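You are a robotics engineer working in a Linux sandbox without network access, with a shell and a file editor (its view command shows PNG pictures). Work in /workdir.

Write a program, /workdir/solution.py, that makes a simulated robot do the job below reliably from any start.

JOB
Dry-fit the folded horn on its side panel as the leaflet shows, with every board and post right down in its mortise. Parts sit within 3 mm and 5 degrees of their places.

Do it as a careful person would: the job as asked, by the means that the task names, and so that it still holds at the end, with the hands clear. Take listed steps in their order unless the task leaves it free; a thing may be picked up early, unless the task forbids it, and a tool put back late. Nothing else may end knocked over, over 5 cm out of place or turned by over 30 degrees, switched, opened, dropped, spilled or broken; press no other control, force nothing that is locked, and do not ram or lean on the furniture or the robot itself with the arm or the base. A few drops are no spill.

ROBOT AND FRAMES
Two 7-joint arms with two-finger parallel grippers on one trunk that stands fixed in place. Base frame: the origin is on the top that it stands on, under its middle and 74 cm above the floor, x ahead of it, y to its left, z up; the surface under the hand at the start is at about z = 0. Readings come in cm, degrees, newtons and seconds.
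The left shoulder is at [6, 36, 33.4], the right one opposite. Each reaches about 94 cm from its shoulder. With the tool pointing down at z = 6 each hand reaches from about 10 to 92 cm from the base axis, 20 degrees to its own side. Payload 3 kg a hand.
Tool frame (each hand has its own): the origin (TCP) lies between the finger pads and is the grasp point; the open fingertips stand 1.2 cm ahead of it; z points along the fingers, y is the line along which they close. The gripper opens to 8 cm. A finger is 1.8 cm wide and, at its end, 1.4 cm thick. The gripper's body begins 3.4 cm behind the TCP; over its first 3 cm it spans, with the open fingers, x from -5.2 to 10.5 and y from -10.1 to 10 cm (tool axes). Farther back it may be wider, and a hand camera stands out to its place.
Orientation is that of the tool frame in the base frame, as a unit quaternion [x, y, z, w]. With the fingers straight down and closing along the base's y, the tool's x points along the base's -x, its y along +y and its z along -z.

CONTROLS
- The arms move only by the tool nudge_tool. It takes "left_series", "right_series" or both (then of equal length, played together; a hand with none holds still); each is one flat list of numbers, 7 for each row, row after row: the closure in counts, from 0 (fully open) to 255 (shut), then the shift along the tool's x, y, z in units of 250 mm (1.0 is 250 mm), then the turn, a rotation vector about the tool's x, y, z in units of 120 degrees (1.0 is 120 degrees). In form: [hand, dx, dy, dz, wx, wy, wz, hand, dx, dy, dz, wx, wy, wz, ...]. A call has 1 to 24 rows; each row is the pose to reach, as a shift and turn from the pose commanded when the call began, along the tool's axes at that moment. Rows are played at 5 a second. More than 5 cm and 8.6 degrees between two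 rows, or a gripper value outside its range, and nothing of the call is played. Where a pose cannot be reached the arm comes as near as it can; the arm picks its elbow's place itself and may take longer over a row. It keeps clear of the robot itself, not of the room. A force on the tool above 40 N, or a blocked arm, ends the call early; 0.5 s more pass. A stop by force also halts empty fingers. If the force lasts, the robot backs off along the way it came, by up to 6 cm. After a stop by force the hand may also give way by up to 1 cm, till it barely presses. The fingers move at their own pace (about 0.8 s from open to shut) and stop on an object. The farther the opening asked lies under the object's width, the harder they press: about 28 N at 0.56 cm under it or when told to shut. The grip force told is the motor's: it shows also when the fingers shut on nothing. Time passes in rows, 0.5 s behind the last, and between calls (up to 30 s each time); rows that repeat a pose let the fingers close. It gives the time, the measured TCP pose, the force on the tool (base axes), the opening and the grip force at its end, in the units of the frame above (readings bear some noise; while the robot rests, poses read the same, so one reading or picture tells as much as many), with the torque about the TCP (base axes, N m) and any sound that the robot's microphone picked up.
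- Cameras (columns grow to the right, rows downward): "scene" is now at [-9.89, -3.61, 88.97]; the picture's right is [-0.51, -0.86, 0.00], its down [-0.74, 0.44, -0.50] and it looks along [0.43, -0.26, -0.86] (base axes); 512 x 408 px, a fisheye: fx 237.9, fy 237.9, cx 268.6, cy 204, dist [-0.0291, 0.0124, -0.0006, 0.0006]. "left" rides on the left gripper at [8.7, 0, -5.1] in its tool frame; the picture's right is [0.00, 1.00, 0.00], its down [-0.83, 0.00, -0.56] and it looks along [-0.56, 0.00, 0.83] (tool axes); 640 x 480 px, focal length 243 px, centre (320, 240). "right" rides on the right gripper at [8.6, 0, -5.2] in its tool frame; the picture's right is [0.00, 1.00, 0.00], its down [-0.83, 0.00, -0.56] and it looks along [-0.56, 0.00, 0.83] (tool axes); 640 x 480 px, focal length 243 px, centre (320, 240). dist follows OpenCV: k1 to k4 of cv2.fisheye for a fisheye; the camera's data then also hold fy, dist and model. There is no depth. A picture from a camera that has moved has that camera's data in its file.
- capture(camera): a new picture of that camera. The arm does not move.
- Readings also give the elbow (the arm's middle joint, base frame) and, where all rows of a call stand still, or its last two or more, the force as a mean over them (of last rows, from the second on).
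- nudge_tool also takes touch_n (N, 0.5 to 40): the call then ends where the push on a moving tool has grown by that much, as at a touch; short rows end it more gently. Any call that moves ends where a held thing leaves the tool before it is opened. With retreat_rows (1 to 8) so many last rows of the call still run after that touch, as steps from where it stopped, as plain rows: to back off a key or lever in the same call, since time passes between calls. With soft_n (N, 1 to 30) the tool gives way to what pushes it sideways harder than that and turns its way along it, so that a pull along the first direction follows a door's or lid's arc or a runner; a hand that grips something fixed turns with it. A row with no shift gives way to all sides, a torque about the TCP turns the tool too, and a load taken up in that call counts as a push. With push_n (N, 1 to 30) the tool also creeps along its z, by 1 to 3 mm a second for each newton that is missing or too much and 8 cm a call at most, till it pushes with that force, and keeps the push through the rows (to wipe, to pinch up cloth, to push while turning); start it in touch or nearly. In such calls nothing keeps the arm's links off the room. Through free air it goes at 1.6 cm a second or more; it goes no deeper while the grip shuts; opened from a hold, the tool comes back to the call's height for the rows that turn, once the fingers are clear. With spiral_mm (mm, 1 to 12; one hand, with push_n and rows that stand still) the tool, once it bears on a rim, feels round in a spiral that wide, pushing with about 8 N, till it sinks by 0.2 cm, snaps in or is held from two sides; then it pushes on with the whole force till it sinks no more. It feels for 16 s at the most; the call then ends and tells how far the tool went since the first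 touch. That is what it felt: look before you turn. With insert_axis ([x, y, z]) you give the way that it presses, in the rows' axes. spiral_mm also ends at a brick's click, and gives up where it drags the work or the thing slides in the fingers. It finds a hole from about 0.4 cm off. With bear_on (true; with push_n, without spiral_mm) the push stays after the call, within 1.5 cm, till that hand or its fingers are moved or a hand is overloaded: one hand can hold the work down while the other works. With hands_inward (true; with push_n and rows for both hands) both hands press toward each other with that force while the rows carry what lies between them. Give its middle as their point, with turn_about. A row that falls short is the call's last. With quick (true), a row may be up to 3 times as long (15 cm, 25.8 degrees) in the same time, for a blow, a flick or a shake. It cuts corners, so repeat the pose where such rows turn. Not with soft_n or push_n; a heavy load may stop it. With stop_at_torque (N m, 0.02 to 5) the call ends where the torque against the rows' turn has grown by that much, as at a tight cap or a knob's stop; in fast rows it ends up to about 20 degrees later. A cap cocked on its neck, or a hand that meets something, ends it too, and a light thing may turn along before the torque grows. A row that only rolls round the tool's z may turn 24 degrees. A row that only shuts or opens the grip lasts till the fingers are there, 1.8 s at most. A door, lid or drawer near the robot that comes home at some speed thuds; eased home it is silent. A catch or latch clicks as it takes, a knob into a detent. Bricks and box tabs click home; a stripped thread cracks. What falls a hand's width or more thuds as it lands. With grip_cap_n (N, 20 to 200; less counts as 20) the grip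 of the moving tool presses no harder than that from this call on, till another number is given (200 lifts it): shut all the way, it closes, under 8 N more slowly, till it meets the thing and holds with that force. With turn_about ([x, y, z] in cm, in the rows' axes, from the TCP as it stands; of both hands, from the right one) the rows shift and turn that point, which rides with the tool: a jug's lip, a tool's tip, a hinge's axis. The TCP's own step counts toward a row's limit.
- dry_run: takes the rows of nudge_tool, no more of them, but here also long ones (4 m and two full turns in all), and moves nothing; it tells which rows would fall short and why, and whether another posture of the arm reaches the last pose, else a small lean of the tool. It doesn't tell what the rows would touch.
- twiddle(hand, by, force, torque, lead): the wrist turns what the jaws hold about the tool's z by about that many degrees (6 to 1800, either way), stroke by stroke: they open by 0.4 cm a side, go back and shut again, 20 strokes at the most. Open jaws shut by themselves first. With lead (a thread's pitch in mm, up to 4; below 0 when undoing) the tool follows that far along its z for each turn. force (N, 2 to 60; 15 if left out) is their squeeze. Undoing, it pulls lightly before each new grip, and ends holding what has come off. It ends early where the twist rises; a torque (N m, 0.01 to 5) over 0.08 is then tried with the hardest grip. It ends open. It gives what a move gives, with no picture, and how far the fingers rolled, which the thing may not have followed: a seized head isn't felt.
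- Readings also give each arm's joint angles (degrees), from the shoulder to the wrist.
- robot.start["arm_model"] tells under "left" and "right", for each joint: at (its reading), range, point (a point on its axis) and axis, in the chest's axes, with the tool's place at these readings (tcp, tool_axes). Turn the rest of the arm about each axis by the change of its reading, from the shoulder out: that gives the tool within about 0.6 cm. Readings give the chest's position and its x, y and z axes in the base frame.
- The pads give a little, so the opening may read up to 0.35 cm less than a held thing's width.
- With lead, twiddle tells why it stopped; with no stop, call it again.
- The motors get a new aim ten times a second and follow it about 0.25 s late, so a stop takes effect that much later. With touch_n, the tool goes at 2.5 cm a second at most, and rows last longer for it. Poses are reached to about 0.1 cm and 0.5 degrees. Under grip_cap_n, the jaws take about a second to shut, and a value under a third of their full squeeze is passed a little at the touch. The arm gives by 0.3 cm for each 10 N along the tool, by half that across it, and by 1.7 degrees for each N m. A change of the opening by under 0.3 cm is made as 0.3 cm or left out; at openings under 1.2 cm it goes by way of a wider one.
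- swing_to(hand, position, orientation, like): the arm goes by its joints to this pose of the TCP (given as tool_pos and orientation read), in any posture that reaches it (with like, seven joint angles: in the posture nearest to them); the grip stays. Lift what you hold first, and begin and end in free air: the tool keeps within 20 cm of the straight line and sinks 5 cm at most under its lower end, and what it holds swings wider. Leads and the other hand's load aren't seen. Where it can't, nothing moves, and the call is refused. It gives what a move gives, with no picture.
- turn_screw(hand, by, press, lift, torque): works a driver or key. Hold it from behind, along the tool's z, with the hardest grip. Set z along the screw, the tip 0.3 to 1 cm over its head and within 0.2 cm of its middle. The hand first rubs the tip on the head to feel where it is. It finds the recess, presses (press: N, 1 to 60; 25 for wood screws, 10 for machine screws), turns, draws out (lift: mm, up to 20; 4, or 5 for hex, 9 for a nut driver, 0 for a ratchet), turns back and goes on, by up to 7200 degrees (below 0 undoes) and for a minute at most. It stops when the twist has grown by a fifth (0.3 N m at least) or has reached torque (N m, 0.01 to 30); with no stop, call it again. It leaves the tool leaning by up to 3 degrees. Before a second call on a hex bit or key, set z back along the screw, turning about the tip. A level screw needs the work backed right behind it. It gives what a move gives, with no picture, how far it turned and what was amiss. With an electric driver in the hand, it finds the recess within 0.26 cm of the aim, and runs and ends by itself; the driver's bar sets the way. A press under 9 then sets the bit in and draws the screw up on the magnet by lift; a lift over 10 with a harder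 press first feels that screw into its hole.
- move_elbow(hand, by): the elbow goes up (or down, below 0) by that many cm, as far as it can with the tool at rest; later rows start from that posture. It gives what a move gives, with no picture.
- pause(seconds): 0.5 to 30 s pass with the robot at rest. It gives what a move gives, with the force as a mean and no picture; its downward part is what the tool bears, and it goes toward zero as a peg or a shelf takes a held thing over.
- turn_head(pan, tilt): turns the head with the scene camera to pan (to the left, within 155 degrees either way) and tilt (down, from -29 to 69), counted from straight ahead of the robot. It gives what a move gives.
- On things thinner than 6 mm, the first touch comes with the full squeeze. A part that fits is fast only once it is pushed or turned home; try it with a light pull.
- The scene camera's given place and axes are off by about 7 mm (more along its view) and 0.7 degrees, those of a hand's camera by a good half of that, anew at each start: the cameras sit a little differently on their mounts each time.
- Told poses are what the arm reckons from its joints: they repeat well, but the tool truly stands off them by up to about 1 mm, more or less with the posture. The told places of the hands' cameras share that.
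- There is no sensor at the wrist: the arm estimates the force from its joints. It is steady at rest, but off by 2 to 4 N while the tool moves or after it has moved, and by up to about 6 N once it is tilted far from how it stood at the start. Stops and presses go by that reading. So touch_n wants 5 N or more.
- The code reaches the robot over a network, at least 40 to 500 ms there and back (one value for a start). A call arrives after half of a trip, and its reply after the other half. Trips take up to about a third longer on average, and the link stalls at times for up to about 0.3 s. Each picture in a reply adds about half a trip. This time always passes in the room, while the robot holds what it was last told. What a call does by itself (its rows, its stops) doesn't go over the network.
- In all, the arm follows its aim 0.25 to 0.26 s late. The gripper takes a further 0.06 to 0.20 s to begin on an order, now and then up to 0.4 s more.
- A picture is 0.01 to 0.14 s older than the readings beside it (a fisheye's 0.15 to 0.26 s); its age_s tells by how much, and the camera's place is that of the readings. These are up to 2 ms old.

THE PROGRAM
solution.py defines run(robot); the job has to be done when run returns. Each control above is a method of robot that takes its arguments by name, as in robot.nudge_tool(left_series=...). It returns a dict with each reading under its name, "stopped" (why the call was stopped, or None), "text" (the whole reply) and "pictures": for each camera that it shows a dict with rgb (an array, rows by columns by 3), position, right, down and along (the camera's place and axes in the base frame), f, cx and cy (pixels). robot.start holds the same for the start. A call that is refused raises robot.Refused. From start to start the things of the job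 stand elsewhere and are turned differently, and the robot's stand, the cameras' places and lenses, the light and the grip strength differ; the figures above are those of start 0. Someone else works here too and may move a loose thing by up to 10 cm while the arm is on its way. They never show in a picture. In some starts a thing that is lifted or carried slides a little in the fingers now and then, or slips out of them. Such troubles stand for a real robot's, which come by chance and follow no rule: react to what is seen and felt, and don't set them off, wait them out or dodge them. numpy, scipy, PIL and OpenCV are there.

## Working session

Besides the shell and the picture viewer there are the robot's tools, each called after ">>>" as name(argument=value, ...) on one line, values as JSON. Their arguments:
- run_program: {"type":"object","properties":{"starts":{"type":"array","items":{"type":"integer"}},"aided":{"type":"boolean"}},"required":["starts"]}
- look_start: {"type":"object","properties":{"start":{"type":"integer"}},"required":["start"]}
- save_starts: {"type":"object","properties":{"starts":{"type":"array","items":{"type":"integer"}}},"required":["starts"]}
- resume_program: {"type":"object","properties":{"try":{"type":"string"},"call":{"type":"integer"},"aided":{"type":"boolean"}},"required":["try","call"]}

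Start 0 reads:
t: 0.0
left_tool_pos: [55.27, 8.8, 31.84]
left_orientation: [0.0, 1.0, 0.0, 0.0]
left_wrist_force: [0.0, 0.0, 0.0]
left_moment: [0.0, 0.0, 0.0]
left_width: 8.01
left_grasp_force: 0.1
left_joint angles: [24.8, 3.4, 4.2, 116.5, -0.3, 60.2, 29.1]
left_elbow: [14.91, 31.18, 64.51]
right_tool_pos: [43.01, -35.83, 33.64]
right_orientation: [0.0, 1.0, 0.0, 0.0]
right_wrist_force: [0.0, 0.0, 0.0]
right_moment: [0.0, 0.0, 0.0]
right_width: 8.01
right_grasp_force: 0.1
right_joint angles: [0.2, -31.9, 0.0, 149.2, 0.0, 62.7, 0.2]
right_elbow: [-3.69, -35.99, 64.6]
chest position: [-0.0, 0.01, 33.4]
chest axes: [[1.0, 0.0004, 0.0], [-0.0004, 1.0, 0.0], [0.0, 0.0, 1.0]]
head pan, tilt: [-30.6, 59.8]
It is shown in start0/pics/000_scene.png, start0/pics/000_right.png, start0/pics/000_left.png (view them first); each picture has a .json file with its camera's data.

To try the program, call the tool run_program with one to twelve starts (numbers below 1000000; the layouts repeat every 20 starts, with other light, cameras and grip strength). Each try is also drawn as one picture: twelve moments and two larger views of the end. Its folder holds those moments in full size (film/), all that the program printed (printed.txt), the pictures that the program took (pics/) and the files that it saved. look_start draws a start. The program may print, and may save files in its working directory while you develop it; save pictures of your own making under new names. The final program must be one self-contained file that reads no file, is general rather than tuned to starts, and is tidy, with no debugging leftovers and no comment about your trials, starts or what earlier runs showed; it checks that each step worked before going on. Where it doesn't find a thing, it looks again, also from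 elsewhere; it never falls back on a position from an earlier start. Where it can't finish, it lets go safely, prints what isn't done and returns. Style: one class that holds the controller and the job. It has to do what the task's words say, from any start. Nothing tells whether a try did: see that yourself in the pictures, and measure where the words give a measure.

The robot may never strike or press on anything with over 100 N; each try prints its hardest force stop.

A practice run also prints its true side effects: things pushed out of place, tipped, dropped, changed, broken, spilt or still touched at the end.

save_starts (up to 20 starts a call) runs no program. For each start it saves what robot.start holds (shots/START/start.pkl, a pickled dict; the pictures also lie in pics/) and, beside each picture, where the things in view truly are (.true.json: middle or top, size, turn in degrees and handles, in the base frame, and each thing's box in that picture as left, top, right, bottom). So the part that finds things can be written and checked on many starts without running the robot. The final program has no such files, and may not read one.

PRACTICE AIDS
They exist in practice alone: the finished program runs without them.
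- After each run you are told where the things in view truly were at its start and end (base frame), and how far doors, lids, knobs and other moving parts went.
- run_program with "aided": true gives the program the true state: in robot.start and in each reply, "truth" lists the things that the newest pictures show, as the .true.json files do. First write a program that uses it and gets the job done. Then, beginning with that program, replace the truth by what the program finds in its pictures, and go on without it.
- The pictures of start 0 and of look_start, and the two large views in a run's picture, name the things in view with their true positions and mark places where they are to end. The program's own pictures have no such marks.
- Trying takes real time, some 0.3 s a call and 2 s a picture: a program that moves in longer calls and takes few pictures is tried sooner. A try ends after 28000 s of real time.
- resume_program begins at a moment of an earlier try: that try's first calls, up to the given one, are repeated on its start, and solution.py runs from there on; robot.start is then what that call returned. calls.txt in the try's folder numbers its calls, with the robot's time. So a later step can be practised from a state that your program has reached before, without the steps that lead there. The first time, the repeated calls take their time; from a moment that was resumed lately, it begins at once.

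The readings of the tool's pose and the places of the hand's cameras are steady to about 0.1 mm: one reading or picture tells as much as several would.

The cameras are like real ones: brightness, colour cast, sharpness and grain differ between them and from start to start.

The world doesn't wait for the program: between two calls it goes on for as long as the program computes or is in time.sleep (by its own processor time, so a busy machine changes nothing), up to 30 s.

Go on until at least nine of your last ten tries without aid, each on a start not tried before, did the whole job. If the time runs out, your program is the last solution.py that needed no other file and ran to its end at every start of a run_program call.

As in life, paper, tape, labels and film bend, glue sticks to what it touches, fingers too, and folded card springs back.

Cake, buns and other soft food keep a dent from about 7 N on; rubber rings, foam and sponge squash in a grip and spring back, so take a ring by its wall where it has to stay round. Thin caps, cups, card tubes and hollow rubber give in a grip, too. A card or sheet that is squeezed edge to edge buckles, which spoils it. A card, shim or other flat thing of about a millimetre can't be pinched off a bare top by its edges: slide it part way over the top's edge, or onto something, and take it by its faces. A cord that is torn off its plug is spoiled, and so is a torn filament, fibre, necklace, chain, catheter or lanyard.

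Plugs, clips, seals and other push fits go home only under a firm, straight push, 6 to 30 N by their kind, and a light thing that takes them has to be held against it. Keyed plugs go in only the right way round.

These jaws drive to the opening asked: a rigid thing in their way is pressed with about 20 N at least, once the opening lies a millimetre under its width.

```bash
cd /workdir; ls -laR . | head -50; cat start0/pics/*.json; nproc; free -g; python3 -V; pip list 2>/dev/null
```

```text
.:
total 16
drwxr-xr-x  4 agent agent 4096 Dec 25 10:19 .
drwxr-xr-x 22 root  root  4096 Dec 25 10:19 ..
drwxr-xr-x  2 agent agent 4096 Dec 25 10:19 pics
drwxr-xr-x  3 agent agent 4096 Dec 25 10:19 start0

./pics:
total 8
drwxr-xr-x 2 agent agent 4096 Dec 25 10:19 .
drwxr-xr-x 4 agent agent 4096 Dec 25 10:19 ..

./start0:
total 12
drwxr-xr-x 3 agent agent 4096 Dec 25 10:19 .
drwxr-xr-x 4 agent agent 4096 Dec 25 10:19 ..
drwxr-xr-x 2 agent agent 4096 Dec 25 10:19 pics

./start0/pics:
total 1256
drwxr-xr-x 2 agent agent   4096 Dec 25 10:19 .
drwxr-xr-x 3 agent agent   4096 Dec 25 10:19 ..
-rw-r--r-- 1 agent agent    188 Jan  1  1970 000_left.json
-rw-r--r-- 1 agent agent 393811 Jan  1  1970 000_left.png
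-rw-r--r-- 1 agent agent    193 Jan  1  1970 000_right.json
-rw-r--r-- 1 agent agent 502906 Jan  1  1970 000_right.png
-rw-r--r-- 1 agent agent    272 Jan  1  1970 000_scene.json
-rw-r--r-- 1 agent agent 362417 Jan  1  1970 000_scene.png
{"position": [46.74, 8.82, 36.87], "right": [0.0, 1.0, 0.0002], "down": [0.8276, -0.0002, 0.5614], "along": [0.5614, 0.0002, -0.8276], "f": 242.8, "cx": 320.0, "cy": 240.0, "age_s": 0.022}{"position": [34.44, -35.86, 38.82], "right": [-0.0002, 1.0, 0.0003], "down": [0.8267, -0.0001, 0.5626], "along": [0.5626, 0.0003, -0.8267], "f": 242.8, "cx": 320.0, "cy": 240.0, "age_s": 0.03}{"position": [-9.89, -3.61, 88.97], "right": [-0.508, -0.8613, 0.0], "down": [-0.7447, 0.4392, -0.5026], "along": [0.4329, -0.2553, -0.8645], "f": 237.9, "cx": 268.6, "cy": 204.0, "fy": 237.9, "dist": [-0.0291, 0.0124, -0.0006, 0.0006], "model": "fisheye", "age_s": 0.204}2
               total        used        free      shared  buff/cache   available
Mem:               3           0           3           0           0           3
Swap:              0           0           0
Python 3.13.15
```

View /workdir/start0/pics/000_scene.png

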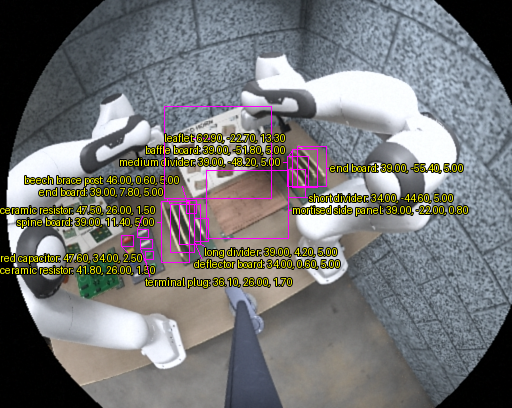

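View /workdir/start0/pics/000_right.png

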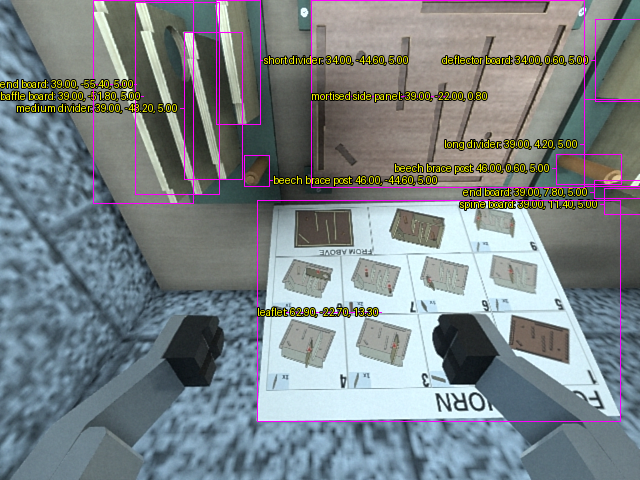

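View /workdir/start0/pics/000_left.png

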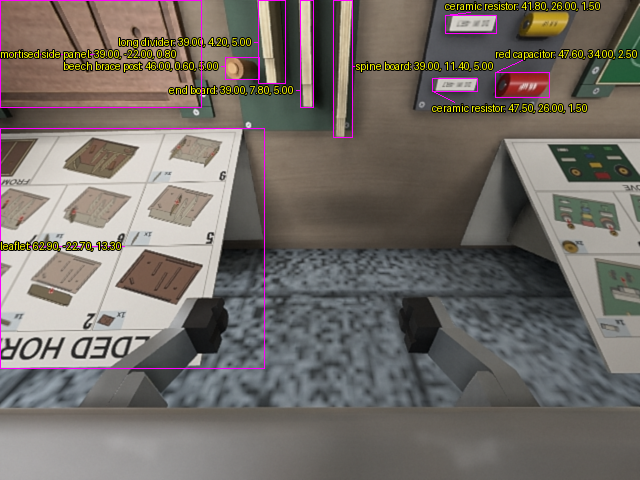

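>>> save_starts(starts=[0,1,2,3,4,5,6,7,8,9,10,11,12,13,14,15,16,17,18,19])

```text
shots/0: start.pkl, pics/000_scene.true.json, pics/000_right.true.json, pics/000_left.true.json
shots/1: start.pkl, pics/000_scene.true.json, pics/000_right.true.json, pics/000_left.true.json
shots/2: start.pkl, pics/000_scene.true.json, pics/000_right.true.json, pics/000_left.true.json
shots/3: start.pkl, pics/000_scene.true.json, pics/000_right.true.json, pics/000_left.true.json
shots/4: start.pkl, pics/000_scene.true.json, pics/000_right.true.json, pics/000_left.true.json
shots/5: start.pkl, pics/000_scene.true.json, pics/000_right.true.json, pics/000_left.true.json
shots/6: start.pkl, pics/000_scene.true.json, pics/000_right.true.json, pics/000_left.true.json
shots/7: start.pkl, pics/000_scene.true.json, pics/000_right.true.json, pics/000_left.true.json
shots/8: start.pkl, pics/000_scene.true.json, pics/000_right.true.json, pics/000_left.true.json
shots/9: start.pkl, pics/000_scene.true.json, pics/000_right.true.json, pics/000_left.true.json
shots/10: start.pkl, pics/000_scene.true.json, pics/000_right.true.json, pics/000_left.true.json
shots/11: start.pkl, pics/000_scene.true.json, pics/000_right.true.json, pics/000_left.true.json
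shots/12: start.pkl, pics/000_scene.true.json, pics/000_right.true.json, pics/000_left.true.json
shots/13: start.pkl, pics/000_scene.true.json, pics/000_right.true.json, pics/000_left.true.json
shots/14: start.pkl, pics/000_scene.true.json, pics/000_right.true.json, pics/000_left.true.json
shots/15: start.pkl, pics/000_scene.true.json, pics/000_right.true.json, pics/000_left.true.json
shots/16: start.pkl, pics/000_scene.true.json, pics/000_right.true.json, pics/000_left.true.json
shots/17: start.pkl, pics/000_scene.true.json, pics/000_right.true.json, pics/000_left.true.json
shots/18: start.pkl, pics/000_scene.true.json, pics/000_right.true.json, pics/000_left.true.json
shots/19: start.pkl, pics/000_scene.true.json, pics/000_right.true.json, pics/000_left.true.json
```

>>> look_start(start=1)

```text
t: 0.0
left_tool_pos: [54.9, 10.95, 33.6]
left_orientation: [0.0, 1.0, 0.0, 0.0]
left_wrist_force: [0.0, 0.0, 0.0]
left_moment: [0.0, 0.0, 0.0]
left_width: 8.02
left_grasp_force: 0.1
left_joint angles: [20.7, 0.2, 6.5, 117.7, 0.0, 62.1, 27.1]
left_elbow: [13.41, 32.19, 65.0]
right_tool_pos: [51.71, -43.81, 25.85]
right_orientation: [0.0, 1.0, 0.0, 0.0]
right_wrist_force: [0.0, 0.0, 0.0]
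right_moment: [0.0, 0.0, 0.0]
right_width: 8.02
right_grasp_force: 0.0
right_joint angles: [-9.7, -8.7, 0.0, 140.3, 0.0, 48.4, -9.8]
right_elbow: [9.42, -36.6, 65.9]
chest position: [0.01, -0.01, 33.4]
chest axes: [[1.0, 0.0004, 0.0], [-0.0004, 1.0, 0.0], [0.0, 0.0, 1.0]]
head pan, tilt: [-43.6, 68.8]
pictures: runs/002_start1/pics/000_scene.png, runs/002_start1/pics/000_right.png, runs/002_start1/pics/000_left.png
```

View /workdir/runs/002_start1/pics/000_right.png

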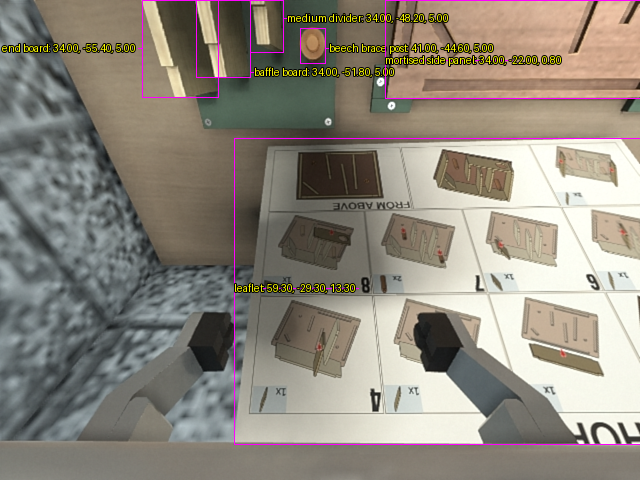

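View /workdir/runs/002_start1/pics/000_scene.png

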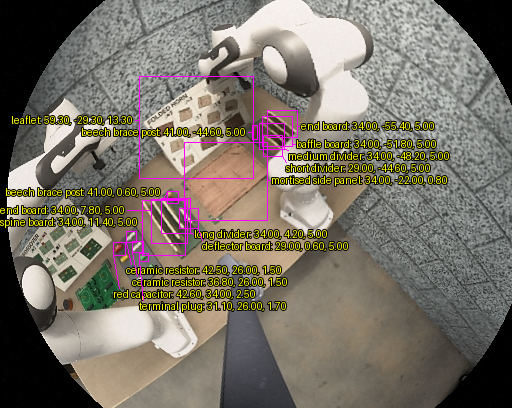

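```bash
cd /workdir; python3 -c "
import json,pickle
for s in range(20):
    T={}
    for c in ['scene','right','left']:
        for t in json.load(open(f'shots/{s}/pics/000_{c}.true.json'))['things']:
            T[(t['name'],tuple(t['centre']))]=t
    d=pickle.load(open(f'shots/{s}/start.pkl','rb'))
    print('---',s,d['left_tool_pos'],d['right_tool_pos'],d['head pan, tilt'],d['chest position'],d['right_orientation'], d['pictures']['right']['f'],d['pictures']['right']['position']-d['right_tool_pos'])
    for k,t in sorted(T.items()):
        if any(w in k[0] for w in ['resistor','capac','plug','coil','induc']): continue
        print('   ',t['name'],t['centre'],t['size'],t['yaw'],t['foot_top_z'])
"
```

```text
--- 0 [55.27, 8.8, 31.84] [43.01, -35.83, 33.64] [-30.6, 59.8] [-0.0, 0.01, 33.4] [0.0, 1.0, 0.0, 0.0] 242.8 [-8.57 -0.03  5.18]
    baffle board [39.0, -51.8, 5.0] [18.0, 0.9, 8.7] 0.0 [0.6, 9.3]
    beech brace post [46.0, -44.6, 5.0] [1.8, 1.8, 8.7] 90.0 [0.6, 9.3]
    beech brace post [46.0, 0.6, 5.0] [1.8, 1.8, 8.7] 90.0 [0.6, 9.3]
    deflector board [34.0, 0.6, 5.0] [7.6, 0.9, 8.7] 0.0 [0.6, 9.3]
    end board [39.0, -55.4, 5.0] [20.6, 0.9, 8.7] 0.0 [0.6, 9.3]
    end board [39.0, 7.8, 5.0] [20.6, 0.9, 8.7] 0.0 [0.6, 9.3]
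    leaflet [62.9, -22.7, 13.3] [42.0, 19.3, 26.5] -89.0 [0.0, 26.5]
    long divider [39.0, 4.2, 5.0] [16.4, 0.9, 8.7] 0.0 [0.6, 9.3]
    medium divider [39.0, -48.2, 5.0] [14.0, 0.9, 8.7] 0.0 [0.6, 9.3]
    mortised side panel [39.0, -22.0, 0.8] [30.0, 22.0, 1.5] -90.0 [0.0, 1.5]
    short divider [34.0, -44.6, 5.0] [11.5, 0.9, 8.7] 0.0 [0.6, 9.3]
    spine board [39.0, 11.4, 5.0] [26.6, 0.9, 8.7] 0.0 [0.6, 9.3]
--- 1 [54.9, 10.95, 33.6] [51.71, -43.81, 25.85] [-43.6, 68.8] [0.01, -0.01, 33.4] [0.0, 1.0, 0.0, 0.0] 242.8 [-8.65 -0.04  5.2 ]
    baffle board [34.0, -51.8, 5.0] [18.0, 0.9, 8.7] 0.0 [0.6, 9.3]
    beech brace post [41.0, -44.6, 5.0] [1.8, 1.8, 8.7] 90.0 [0.6, 9.3]
    beech brace post [41.0, 0.6, 5.0] [1.8, 1.8, 8.7] 90.0 [0.6, 9.3]
    deflector board [29.0, 0.6, 5.0] [7.6, 0.9, 8.7] 0.0 [0.6, 9.3]
    end board [34.0, -55.4, 5.0] [20.6, 0.9, 8.7] 0.0 [0.6, 9.3]
    end board [34.0, 7.8, 5.0] [20.6, 0.9, 8.7] 0.0 [0.6, 9.3]
    leaflet [59.3, -29.3, 13.3] [42.0, 19.3, 26.5] -89.0 [0.0, 26.5]
    long divider [34.0, 4.2, 5.0] [16.4, 0.9, 8.7] 0.0 [0.6, 9.3]
    medium divider [34.0, -48.2, 5.0] [14.0, 0.9, 8.7] 0.0 [0.6, 9.3]
    mortised side panel [34.0, -22.0, 0.8] [30.0, 22.0, 1.5] -90.0 [0.0, 1.5]
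    short divider [29.0, -44.6, 5.0] [11.5, 0.9, 8.7] 0.0 [0.6, 9.3]
    spine board [34.0, 11.4, 5.0] [26.6, 0.9, 8.7] 0.0 [0.6, 9.3]
--- 2 [56.26, 16.63, 24.44] [56.01, -33.46, 31.41] [-10.6, 51.2] [-0.01, -0.01, 33.39] [0.001, 1.0, 0.0, 0.0] 242.8 [-8.61  0.02  5.23]
    baffle board [29.0, -46.8, 5.0] [18.0, 0.9, 8.7] 0.0 [0.6, 9.3]
    beech brace post [36.0, -39.6, 5.0] [1.8, 1.8, 8.7] 90.0 [0.6, 9.3]
    beech brace post [36.0, 5.6, 5.0] [1.8, 1.8, 8.7] 90.0 [0.6, 9.3]
    deflector board [24.0, 5.6, 5.0] [7.6, 0.9, 8.7] 0.0 [0.6, 9.3]
    end board [29.0, -50.4, 5.0] [20.6, 0.9, 8.7] 0.0 [0.6, 9.3]
    end board [29.0, 12.8, 5.0] [20.6, 0.9, 8.7] 0.0 [0.6, 9.3]
    leaflet [54.3, -14.0, 13.3] [42.0, 19.3, 26.5] -90.0 [0.0, 26.5]
    long divider [29.0, 9.2, 5.0] [16.4, 0.9, 8.7] 0.0 [0.6, 9.3]
    medium divider [29.0, -43.2, 5.0] [14.0, 0.9, 8.7] 0.0 [0.6, 9.3]
    mortised side panel [29.0, -17.0, 0.8] [30.0, 22.0, 1.5] -90.0 [0.0, 1.5]
    short divider [24.0, -39.6, 5.0] [11.5, 0.9, 8.7] 0.0 [0.6, 9.3]
    spine board [29.0, 16.4, 5.0] [26.6, 0.9, 8.7] 0.0 [0.6, 9.3]
--- 3 [54.28, 40.37, 30.17] [57.28, -15.22, 24.48] [3.1, 46.1] [0.01, -0.0, 33.4] [0.0, 1.0, 0.0, 0.0] 242.8 [-8.66  0.04  5.2 ]
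    baffle board [39.0, -36.8, 5.0] [18.0, 0.9, 8.7] 0.0 [0.6, 9.3]
    beech brace post [46.0, -29.6, 5.0] [1.8, 1.8, 8.7] 90.0 [0.6, 9.3]
    beech brace post [46.0, 15.6, 5.0] [1.8, 1.8, 8.7] 90.0 [0.6, 9.3]
    deflector board [34.0, 15.6, 5.0] [7.6, 0.9, 8.7] 0.0 [0.6, 9.3]
    end board [39.0, -40.4, 5.0] [20.6, 0.9, 8.7] 0.0 [0.6, 9.3]
    end board [39.0, 22.8, 5.0] [20.6, 0.9, 8.7] 0.0 [0.6, 9.3]
    leaflet [63.8, -5.1, 13.3] [42.0, 19.3, 26.5] -93.0 [0.0, 26.5]
    long divider [39.0, 19.2, 5.0] [16.4, 0.9, 8.7] 0.0 [0.6, 9.3]
    medium divider [39.0, -33.2, 5.0] [14.0, 0.9, 8.7] 0.0 [0.6, 9.3]
    mortised side panel [39.0, -7.0, 0.8] [30.0, 22.0, 1.5] -90.0 [0.0, 1.5]
    short divider [34.0, -29.6, 5.0] [11.5, 0.9, 8.7] 0.0 [0.6, 9.3]
    spine board [39.0, 26.4, 5.0] [26.6, 0.9, 8.7] 0.0 [0.6, 9.3]
--- 4 [52.91, 2.55, 24.97] [49.17, -40.55, 26.47] [-7.9, 47.9] [-0.0, 0.0, 33.42] [0.002, 1.0, 0.001, 0.0] 242.8 [-8.67  0.05  5.21]
    baffle board [39.0, -56.8, 5.0] [18.0, 0.9, 8.7] 0.0 [0.6, 9.3]
    beech brace post [46.0, -49.6, 5.0] [1.8, 1.8, 8.7] 90.0 [0.6, 9.3]
    beech brace post [46.0, -4.4, 5.0] [1.8, 1.8, 8.7] 90.0 [0.6, 9.3]
    deflector board [34.0, -4.4, 5.0] [7.6, 0.9, 8.7] 0.0 [0.6, 9.3]
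    end board [39.0, -60.4, 5.0] [20.6, 0.9, 8.7] 0.0 [0.6, 9.3]
    end board [39.0, 2.8, 5.0] [20.6, 0.9, 8.7] 0.0 [0.6, 9.3]
    leaflet [63.0, -30.1, 13.3] [42.0, 19.3, 26.5] -89.0 [0.0, 26.5]
    long divider [39.0, -0.8, 5.0] [16.4, 0.9, 8.7] 0.0 [0.6, 9.3]
    medium divider [39.0, -53.2, 5.0] [14.0, 0.9, 8.7] 0.0 [0.6, 9.3]
    mortised side panel [39.0, -27.0, 0.8] [30.0, 22.0, 1.5] -90.0 [0.0, 1.5]
    short divider [34.0, -49.6, 5.0] [11.5, 0.9, 8.7] 0.0 [0.6, 9.3]
    spine board [39.0, 6.4, 5.0] [26.6, 0.9, 8.7] 0.0 [0.6, 9.3]
--- 5 [58.16, 29.34, 32.64] [51.28, -22.05, 29.51] [-25.8, 68.8] [0.0, 0.01, 33.39] [0.0, 1.0, 0.0, 0.0] 242.8 [-8.63  0.02  5.19]
    baffle board [34.0, -41.8, 5.0] [18.0, 0.9, 8.7] 0.0 [0.6, 9.3]
    beech brace post [41.0, -34.6, 5.0] [1.8, 1.8, 8.7] 90.0 [0.6, 9.3]
    beech brace post [41.0, 10.6, 5.0] [1.8, 1.8, 8.7] 90.0 [0.6, 9.3]
    deflector board [29.0, 10.6, 5.0] [7.6, 0.9, 8.7] 0.0 [0.6, 9.3]
    end board [34.0, -45.4, 5.0] [20.6, 0.9, 8.7] 0.0 [0.6, 9.3]
    end board [34.0, 17.8, 5.0] [20.6, 0.9, 8.7] 0.0 [0.6, 9.3]
    leaflet [59.2, -5.2, 13.3] [42.0, 19.3, 26.5] -90.0 [0.0, 26.5]
    long divider [34.0, 14.2, 5.0] [16.4, 0.9, 8.7] 0.0 [0.6, 9.3]
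    medium divider [34.0, -38.2, 5.0] [14.0, 0.9, 8.7] 0.0 [0.6, 9.3]
    mortised side panel [34.0, -12.0, 0.8] [30.0, 22.0, 1.5] -90.0 [0.0, 1.5]
    short divider [29.0, -34.6, 5.0] [11.5, 0.9, 8.7] 0.0 [0.6, 9.3]
    spine board [34.0, 21.4, 5.0] [26.6, 0.9, 8.7] 0.0 [0.6, 9.3]
--- 6 [54.22, 15.01, 25.57] [50.23, -24.6, 24.47] [5.8, 68.8] [0.02, 0.0, 33.41] [0.0, 1.0, 0.0, 0.0] 242.8 [-8.66 -0.02  5.2 ]
    baffle board [29.0, -46.8, 5.0] [18.0, 0.9, 8.7] 0.0 [0.6, 9.3]
    beech brace post [36.0, -39.6, 5.0] [1.8, 1.8, 8.7] 90.0 [0.6, 9.3]
    deflector board [24.0, 5.6, 5.0] [7.6, 0.9, 8.7] 0.0 [0.6, 9.3]
    end board [29.0, -50.4, 5.0] [20.6, 0.9, 8.7] 0.0 [0.6, 9.3]
    end board [29.0, 12.8, 5.0] [20.6, 0.9, 8.7] 0.0 [0.6, 9.3]
    leaflet [54.7, -16.2, 13.3] [42.0, 19.3, 26.5] -91.0 [0.0, 26.5]
    long divider [29.0, 9.2, 5.0] [16.4, 0.9, 8.7] 0.0 [0.6, 9.3]
    medium divider [29.0, -43.2, 5.0] [14.0, 0.9, 8.7] 0.0 [0.6, 9.3]
    mortised side panel [29.0, -17.0, 0.8] [30.0, 22.0, 1.5] -90.0 [0.0, 1.5]
    short divider [24.0, -39.6, 5.0] [11.5, 0.9, 8.7] 0.0 [0.6, 9.3]
    spine board [29.0, 16.4, 5.0] [26.6, 0.9, 8.7] 0.0 [0.6, 9.3]
--- 7 [48.42, 2.81, 27.64] [43.14, -40.58, 24.21] [-38.4, 68.8] [-0.02, -0.01, 33.39] [-0.001, 1.0, 0.0, 0.001] 242.8 [-8.61  0.03  5.18]
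    baffle board [34.0, -56.8, 5.0] [18.0, 0.9, 8.7] 0.0 [0.6, 9.3]
    beech brace post [41.0, -49.6, 5.0] [1.8, 1.8, 8.7] 90.0 [0.6, 9.3]
    beech brace post [41.0, -4.4, 5.0] [1.8, 1.8, 8.7] 90.0 [0.6, 9.3]
    deflector board [29.0, -4.4, 5.0] [7.6, 0.9, 8.7] 0.0 [0.6, 9.3]
    end board [34.0, -60.4, 5.0] [20.6, 0.9, 8.7] 0.0 [0.6, 9.3]
    end board [34.0, 2.8, 5.0] [20.6, 0.9, 8.7] 0.0 [0.6, 9.3]
    leaflet [59.1, -27.7, 13.3] [42.0, 19.3, 26.5] -92.0 [0.0, 26.5]
    long divider [34.0, -0.8, 5.0] [16.4, 0.9, 8.7] 0.0 [0.6, 9.3]
    medium divider [34.0, -53.2, 5.0] [14.0, 0.9, 8.7] 0.0 [0.6, 9.3]
    mortised side panel [34.0, -27.0, 0.8] [30.0, 22.0, 1.5] -90.0 [0.0, 1.5]
    short divider [29.0, -49.6, 5.0] [11.5, 0.9, 8.7] 0.0 [0.6, 9.3]
    spine board [34.0, 6.4, 5.0] [26.6, 0.9, 8.7] 0.0 [0.6, 9.3]
--- 8 [55.7, 5.52, 32.7] [41.43, -41.96, 34.12] [-37.8, 62.0] [0.01, 0.0, 33.39] [0.0, 1.0, 0.0, 0.0] 242.8 [-8.71  0.    5.22]
    baffle board [39.0, -56.8, 5.0] [18.0, 0.9, 8.7] 0.0 [0.6, 9.3]
    beech brace post [46.0, -49.6, 5.0] [1.8, 1.8, 8.7] 90.0 [0.6, 9.3]
    beech brace post [46.0, -4.4, 5.0] [1.8, 1.8, 8.7] 90.0 [0.6, 9.3]
    deflector board [34.0, -4.4, 5.0] [7.6, 0.9, 8.7] 0.0 [0.6, 9.3]
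    end board [39.0, -60.4, 5.0] [20.6, 0.9, 8.7] 0.0 [0.6, 9.3]
    end board [39.0, 2.8, 5.0] [20.6, 0.9, 8.7] 0.0 [0.6, 9.3]
    leaflet [63.4, -28.1, 13.3] [42.0, 19.3, 26.5] -90.0 [0.0, 26.5]
    long divider [39.0, -0.8, 5.0] [16.4, 0.9, 8.7] 0.0 [0.6, 9.3]
    medium divider [39.0, -53.2, 5.0] [14.0, 0.9, 8.7] 0.0 [0.6, 9.3]
    mortised side panel [39.0, -27.0, 0.8] [30.0, 22.0, 1.5] -90.0 [0.0, 1.5]
    short divider [34.0, -49.6, 5.0] [11.5, 0.9, 8.7] 0.0 [0.6, 9.3]
    spine board [39.0, 6.4, 5.0] [26.6, 0.9, 8.7] 0.0 [0.6, 9.3]
--- 9 [54.67, 19.78, 27.1] [61.21, -23.36, 24.82] [10.1, 44.3] [-0.01, -0.01, 33.41] [0.0, 1.0, 0.0, 0.0] 242.8 [-8.6   0.03  5.2 ]
    baffle board [39.0, -41.8, 5.0] [18.0, 0.9, 8.7] 0.0 [0.6, 9.3]
    beech brace post [46.0, -34.6, 5.0] [1.8, 1.8, 8.7] 90.0 [0.6, 9.3]
    beech brace post [46.0, 10.6, 5.0] [1.8, 1.8, 8.7] 90.0 [0.6, 9.3]
    deflector board [34.0, 10.6, 5.0] [7.6, 0.9, 8.7] 0.0 [0.6, 9.3]
    end board [39.0, -45.4, 5.0] [20.6, 0.9, 8.7] 0.0 [0.6, 9.3]
    end board [39.0, 17.8, 5.0] [20.6, 0.9, 8.7] 0.0 [0.6, 9.3]
    leaflet [63.7, -14.0, 13.3] [42.0, 19.3, 26.5] -87.0 [0.0, 26.5]
    long divider [39.0, 14.2, 5.0] [16.4, 0.9, 8.7] 0.0 [0.6, 9.3]
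    medium divider [39.0, -38.2, 5.0] [14.0, 0.9, 8.7] 0.0 [0.6, 9.3]
    mortised side panel [39.0, -12.0, 0.8] [30.0, 22.0, 1.5] -90.0 [0.0, 1.5]
    short divider [34.0, -34.6, 5.0] [11.5, 0.9, 8.7] 0.0 [0.6, 9.3]
    spine board [39.0, 21.4, 5.0] [26.6, 0.9, 8.7] 0.0 [0.6, 9.3]
--- 10 [61.05, 23.3, 31.82] [59.1, -22.45, 33.33] [16.9, 55.4] [0.0, 0.01, 33.4] [0.0, 1.0, 0.0, 0.0] 242.8 [-8.66 -0.05  5.22]
    baffle board [39.0, -41.8, 5.0] [18.0, 0.9, 8.7] 0.0 [0.6, 9.3]
    beech brace post [46.0, -34.6, 5.0] [1.8, 1.8, 8.7] 90.0 [0.6, 9.3]
    beech brace post [46.0, 10.6, 5.0] [1.8, 1.8, 8.7] 90.0 [0.6, 9.3]
    deflector board [34.0, 10.6, 5.0] [7.6, 0.9, 8.7] 0.0 [0.6, 9.3]
    end board [39.0, -45.4, 5.0] [20.6, 0.9, 8.7] 0.0 [0.6, 9.3]
    end board [39.0, 17.8, 5.0] [20.6, 0.9, 8.7] 0.0 [0.6, 9.3]
    leaflet [64.0, -9.6, 13.3] [42.0, 19.3, 26.5] -92.0 [0.0, 26.5]
    long divider [39.0, 14.2, 5.0] [16.4, 0.9, 8.7] 0.0 [0.6, 9.3]
    medium divider [39.0, -38.2, 5.0] [14.0, 0.9, 8.7] 0.0 [0.6, 9.3]
    mortised side panel [39.0, -12.0, 0.8] [30.0, 22.0, 1.5] -90.0 [0.0, 1.5]
    short divider [34.0, -34.6, 5.0] [11.5, 0.9, 8.7] 0.0 [0.6, 9.3]
    spine board [39.0, 21.4, 5.0] [26.6, 0.9, 8.7] 0.0 [0.6, 9.3]
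--- 11 [48.11, 28.58, 33.06] [53.82, -15.15, 31.89] [-2.8, 68.8] [-0.0, -0.0, 33.38] [0.0, 1.0, 0.0, 0.0] 242.8 [-8.61 -0.01  5.21]
    baffle board [29.0, -36.8, 5.0] [18.0, 0.9, 8.7] 0.0 [0.6, 9.3]
    beech brace post [36.0, -29.6, 5.0] [1.8, 1.8, 8.7] 90.0 [0.6, 9.3]
    beech brace post [36.0, 15.6, 5.0] [1.8, 1.8, 8.7] 90.0 [0.6, 9.3]
    deflector board [24.0, 15.6, 5.0] [7.6, 0.9, 8.7] 0.0 [0.6, 9.3]
    end board [29.0, -40.4, 5.0] [20.6, 0.9, 8.7] 0.0 [0.6, 9.3]
    end board [29.0, 22.8, 5.0] [20.6, 0.9, 8.7] 0.0 [0.6, 9.3]
    leaflet [54.4, -15.7, 13.3] [42.0, 19.3, 26.5] -89.0 [0.0, 26.5]
    long divider [29.0, 19.2, 5.0] [16.4, 0.9, 8.7] 0.0 [0.6, 9.3]
    medium divider [29.0, -33.2, 5.0] [14.0, 0.9, 8.7] 0.0 [0.6, 9.3]
    mortised side panel [29.0, -7.0, 0.8] [30.0, 22.0, 1.5] -90.0 [0.0, 1.5]
    short divider [24.0, -29.6, 5.0] [11.5, 0.9, 8.7] 0.0 [0.6, 9.3]
    spine board [29.0, 26.4, 5.0] [26.6, 0.9, 8.7] 0.0 [0.6, 9.3]
--- 12 [55.85, 8.97, 33.42] [52.43, -35.36, 25.95] [-28.5, 51.0] [-0.02, 0.01, 33.41] [0.001, 1.0, 0.0, 0.0] 242.8 [-8.65 -0.01  5.22]
    baffle board [39.0, -51.8, 5.0] [18.0, 0.9, 8.7] 0.0 [0.6, 9.3]
    beech brace post [46.0, -44.6, 5.0] [1.8, 1.8, 8.7] 90.0 [0.6, 9.3]
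    beech brace post [46.0, 0.6, 5.0] [1.8, 1.8, 8.7] 90.0 [0.6, 9.3]
    deflector board [34.0, 0.6, 5.0] [7.6, 0.9, 8.7] 0.0 [0.6, 9.3]
    end board [39.0, -55.4, 5.0] [20.6, 0.9, 8.7] 0.0 [0.6, 9.3]
    end board [39.0, 7.8, 5.0] [20.6, 0.9, 8.7] 0.0 [0.6, 9.3]
    leaflet [64.9, -19.4, 13.3] [42.0, 19.3, 26.5] -90.0 [0.0, 26.5]
    long divider [39.0, 4.2, 5.0] [16.4, 0.9, 8.7] 0.0 [0.6, 9.3]
    medium divider [39.0, -48.2, 5.0] [14.0, 0.9, 8.7] 0.0 [0.6, 9.3]
    mortised side panel [39.0, -22.0, 0.8] [30.0, 22.0, 1.5] -90.0 [0.0, 1.5]
    short divider [34.0, -44.6, 5.0] [11.5, 0.9, 8.7] 0.0 [0.6, 9.3]
    spine board [39.0, 11.4, 5.0] [26.6, 0.9, 8.7] 0.0 [0.6, 9.3]
--- 13 [63.9, 20.77, 24.19] [49.83, -25.49, 25.34] [-9.8, 68.8] [0.01, -0.0, 33.4] [0.0, 1.0, 0.0, 0.0] 242.8 [-8.64 -0.05  5.21]
    baffle board [34.0, -46.8, 5.0] [18.0, 0.9, 8.7] 0.0 [0.6, 9.3]
    beech brace post [41.0, -39.6, 5.0] [1.8, 1.8, 8.7] 90.0 [0.6, 9.3]
    beech brace post [41.0, 5.6, 5.0] [1.8, 1.8, 8.7] 90.0 [0.6, 9.3]
    deflector board [29.0, 5.6, 5.0] [7.6, 0.9, 8.7] 0.0 [0.6, 9.3]
    end board [34.0, -50.4, 5.0] [20.6, 0.9, 8.7] 0.0 [0.6, 9.3]
    end board [34.0, 12.8, 5.0] [20.6, 0.9, 8.7] 0.0 [0.6, 9.3]
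    leaflet [58.1, -19.0, 13.3] [42.0, 19.3, 26.5] -91.0 [0.0, 26.5]
    leaflet [58.9, 62.0, 13.3] [42.0, 19.3, 26.5] -90.0 [0.0, 26.5]
    long divider [34.0, 9.2, 5.0] [16.4, 0.9, 8.7] 0.0 [0.6, 9.3]
    medium divider [34.0, -43.2, 5.0] [14.0, 0.9, 8.7] 0.0 [0.6, 9.3]
    mortised side panel [34.0, -17.0, 0.8] [30.0, 22.0, 1.5] -90.0 [0.0, 1.5]
    short divider [29.0, -39.6, 5.0] [11.5, 0.9, 8.7] 0.0 [0.6, 9.3]
    spine board [34.0, 16.4, 5.0] [26.6, 0.9, 8.7] 0.0 [0.6, 9.3]
--- 14 [51.59, 43.05, 29.52] [48.39, -3.79, 27.36] [-5.3, 52.4] [-0.01, 0.01, 33.4] [0.0, 1.0, 0.0, 0.001] 242.8 [-8.67  0.01  5.19]
    baffle board [29.0, -36.8, 5.0] [18.0, 0.9, 8.7] 0.0 [0.6, 9.3]
    beech brace post [36.0, -29.6, 5.0] [1.8, 1.8, 8.7] 90.0 [0.6, 9.3]
    beech brace post [36.0, 15.6, 5.0] [1.8, 1.8, 8.7] 90.0 [0.6, 9.3]
    deflector board [24.0, 15.6, 5.0] [7.6, 0.9, 8.7] 0.0 [0.6, 9.3]
    end board [29.0, -40.4, 5.0] [20.6, 0.9, 8.7] 0.0 [0.6, 9.3]
    end board [29.0, 22.8, 5.0] [20.6, 0.9, 8.7] 0.0 [0.6, 9.3]
    leaflet [53.2, -8.8, 13.3] [42.0, 19.3, 26.5] -87.0 [0.0, 26.5]
    long divider [29.0, 19.2, 5.0] [16.4, 0.9, 8.7] 0.0 [0.6, 9.3]
    medium divider [29.0, -33.2, 5.0] [14.0, 0.9, 8.7] 0.0 [0.6, 9.3]
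    mortised side panel [29.0, -7.0, 0.8] [30.0, 22.0, 1.5] -90.0 [0.0, 1.5]
    short divider [24.0, -29.6, 5.0] [11.5, 0.9, 8.7] 0.0 [0.6, 9.3]
    spine board [29.0, 26.4, 5.0] [26.6, 0.9, 8.7] 0.0 [0.6, 9.3]
--- 15 [54.77, 11.78, 29.87] [52.04, -39.34, 29.66] [-36.1, 64.6] [-0.01, 0.0, 33.41] [0.0, 1.0, 0.0, 0.0] 242.8 [-8.61 -0.07  5.2 ]
    baffle board [29.0, -51.8, 5.0] [18.0, 0.9, 8.7] 0.0 [0.6, 9.3]
    beech brace post [36.0, -44.6, 5.0] [1.8, 1.8, 8.7] 90.0 [0.6, 9.3]
    beech brace post [36.0, 0.6, 5.0] [1.8, 1.8, 8.7] 90.0 [0.6, 9.3]
    deflector board [24.0, 0.6, 5.0] [7.6, 0.9, 8.7] 0.0 [0.6, 9.3]
    end board [29.0, -55.4, 5.0] [20.6, 0.9, 8.7] 0.0 [0.6, 9.3]
    end board [29.0, 7.8, 5.0] [20.6, 0.9, 8.7] 0.0 [0.6, 9.3]
    leaflet [53.7, -24.9, 13.3] [42.0, 19.3, 26.5] -89.0 [0.0, 26.5]
    long divider [29.0, 4.2, 5.0] [16.4, 0.9, 8.7] 0.0 [0.6, 9.3]
    medium divider [29.0, -48.2, 5.0] [14.0, 0.9, 8.7] 0.0 [0.6, 9.3]
    mortised side panel [29.0, -22.0, 0.8] [30.0, 22.0, 1.5] -90.0 [0.0, 1.5]
    short divider [24.0, -44.6, 5.0] [11.5, 0.9, 8.7] 0.0 [0.6, 9.3]
    spine board [29.0, 11.4, 5.0] [26.6, 0.9, 8.7] 0.0 [0.6, 9.3]
--- 16 [55.13, 12.39, 32.07] [48.83, -32.29, 27.19] [-11.6, 49.0] [0.0, -0.01, 33.4] [-0.001, 1.0, 0.0, -0.001] 242.8 [-8.6   0.03  5.22]
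    baffle board [39.0, -46.8, 5.0] [18.0, 0.9, 8.7] 0.0 [0.6, 9.3]
    beech brace post [46.0, -39.6, 5.0] [1.8, 1.8, 8.7] 90.0 [0.6, 9.3]
    beech brace post [46.0, 5.6, 5.0] [1.8, 1.8, 8.7] 90.0 [0.6, 9.3]
    deflector board [34.0, 5.6, 5.0] [7.6, 0.9, 8.7] 0.0 [0.6, 9.3]
    end board [39.0, -50.4, 5.0] [20.6, 0.9, 8.7] 0.0 [0.6, 9.3]
    end board [39.0, 12.8, 5.0] [20.6, 0.9, 8.7] 0.0 [0.6, 9.3]
    leaflet [64.3, -21.1, 13.3] [42.0, 19.3, 26.5] -90.0 [0.0, 26.5]
    long divider [39.0, 9.2, 5.0] [16.4, 0.9, 8.7] 0.0 [0.6, 9.3]
    medium divider [39.0, -43.2, 5.0] [14.0, 0.9, 8.7] 0.0 [0.6, 9.3]
    mortised side panel [39.0, -17.0, 0.8] [30.0, 22.0, 1.5] -90.0 [0.0, 1.5]
    short divider [34.0, -39.6, 5.0] [11.5, 0.9, 8.7] 0.0 [0.6, 9.3]
    spine board [39.0, 16.4, 5.0] [26.6, 0.9, 8.7] 0.0 [0.6, 9.3]
--- 17 [48.93, 36.88, 32.55] [57.32, -9.17, 26.61] [-22.6, 68.8] [0.0, -0.01, 33.38] [0.001, 1.0, 0.001, 0.002] 242.8 [-8.54  0.04  4.93]
    baffle board [29.0, -36.8, 5.0] [18.0, 0.9, 8.7] 0.0 [0.6, 9.3]
    beech brace post [36.0, -29.6, 5.0] [1.8, 1.8, 8.7] 90.0 [0.6, 9.3]
    beech brace post [36.0, 15.6, 5.0] [1.8, 1.8, 8.7] 90.0 [0.6, 9.3]
    deflector board [24.0, 15.6, 5.0] [7.6, 0.9, 8.7] 0.0 [0.6, 9.3]
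    end board [29.0, -40.4, 5.0] [20.6, 0.9, 8.7] 0.0 [0.6, 9.3]
    end board [29.0, 22.8, 5.0] [20.6, 0.9, 8.7] 0.0 [0.6, 9.3]
    leaflet [54.7, -6.2, 13.3] [42.0, 19.3, 26.5] -90.0 [0.0, 26.5]
    long divider [29.0, 19.2, 5.0] [16.4, 0.9, 8.7] 0.0 [0.6, 9.3]
    medium divider [29.0, -33.2, 5.0] [14.0, 0.9, 8.7] 0.0 [0.6, 9.3]
    short divider [24.0, -29.6, 5.0] [11.5, 0.9, 8.7] 0.0 [0.6, 9.3]
    spine board [29.0, 26.4, 5.0] [26.6, 0.9, 8.7] 0.0 [0.6, 9.3]
--- 18 [56.49, 22.73, 27.27] [48.8, -16.16, 32.6] [-6.5, 68.8] [0.01, 0.0, 33.4] [0.0, 1.0, 0.0, 0.0] 242.8 [-8.69  0.    5.21]
    baffle board [34.0, -41.8, 5.0] [18.0, 0.9, 8.7] 0.0 [0.6, 9.3]
    beech brace post [41.0, -34.6, 5.0] [1.8, 1.8, 8.7] 90.0 [0.6, 9.3]
    beech brace post [41.0, 10.6, 5.0] [1.8, 1.8, 8.7] 90.0 [0.6, 9.3]
    deflector board [29.0, 10.6, 5.0] [7.6, 0.9, 8.7] 0.0 [0.6, 9.3]
    end board [34.0, -45.4, 5.0] [20.6, 0.9, 8.7] 0.0 [0.6, 9.3]
    end board [34.0, 17.8, 5.0] [20.6, 0.9, 8.7] 0.0 [0.6, 9.3]
    leaflet [58.7, -13.0, 13.3] [42.0, 19.3, 26.5] -92.0 [0.0, 26.5]
    long divider [34.0, 14.2, 5.0] [16.4, 0.9, 8.7] 0.0 [0.6, 9.3]
    medium divider [34.0, -38.2, 5.0] [14.0, 0.9, 8.7] 0.0 [0.6, 9.3]
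    mortised side panel [34.0, -12.0, 0.8] [30.0, 22.0, 1.5] -90.0 [0.0, 1.5]
    short divider [29.0, -34.6, 5.0] [11.5, 0.9, 8.7] 0.0 [0.6, 9.3]
    spine board [34.0, 21.4, 5.0] [26.6, 0.9, 8.7] 0.0 [0.6, 9.3]
--- 19 [55.84, 13.87, 33.01] [44.99, -29.34, 25.7] [13.4, 68.8] [-0.01, 0.01, 33.4] [0.001, 1.0, 0.0, 0.0] 242.8 [-8.65  0.    5.18]
    baffle board [29.0, -46.8, 5.0] [18.0, 0.9, 8.7] 0.0 [0.6, 9.3]
    beech brace post [36.0, -39.6, 5.0] [1.8, 1.8, 8.7] 90.0 [0.6, 9.3]
    beech brace post [36.0, 5.6, 5.0] [1.8, 1.8, 8.7] 90.0 [0.6, 9.3]
    deflector board [24.0, 5.6, 5.0] [7.6, 0.9, 8.7] 0.0 [0.6, 9.3]
    end board [29.0, -50.4, 5.0] [20.6, 0.9, 8.7] 0.0 [0.6, 9.3]
    end board [29.0, 12.8, 5.0] [20.6, 0.9, 8.7] 0.0 [0.6, 9.3]
    leaflet [53.8, -19.8, 13.3] [42.0, 19.3, 26.5] -87.0 [0.0, 26.5]
    long divider [29.0, 9.2, 5.0] [16.4, 0.9, 8.7] 0.0 [0.6, 9.3]
    medium divider [29.0, -43.2, 5.0] [14.0, 0.9, 8.7] 0.0 [0.6, 9.3]
    mortised side panel [29.0, -17.0, 0.8] [30.0, 22.0, 1.5] -90.0 [0.0, 1.5]
    short divider [24.0, -39.6, 5.0] [11.5, 0.9, 8.7] 0.0 [0.6, 9.3]
    spine board [29.0, 16.4, 5.0] [26.6, 0.9, 8.7] 0.0 [0.6, 9.3]
```

```bash
cd /workdir; python3 -c "
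import pickle,numpy as np
from PIL import Image
ims=[pickle.load(open(f'shots/{s}/start.pkl','rb'))['pictures']['scene']['rgb'] for s in range(20)]
m=np.vstack([np.hstack([i[:408,:512] for i in ims[r*4:r*4+4]]) for r in range(3)])
Image.fromarray(m).save('pics/m_scene.png')
ims=[pickle.load(open(f'shots/{s}/start.pkl','rb'))['pictures']['right']['rgb'] for s in range(20)]
m=np.vstack([np.hstack([i[::-1,::-1] for i in ims[r*3:r*3+3]]) for r in range(3)])
Image.fromarray(m).save('pics/m_right.png')
"
```

```text
(no output)
```

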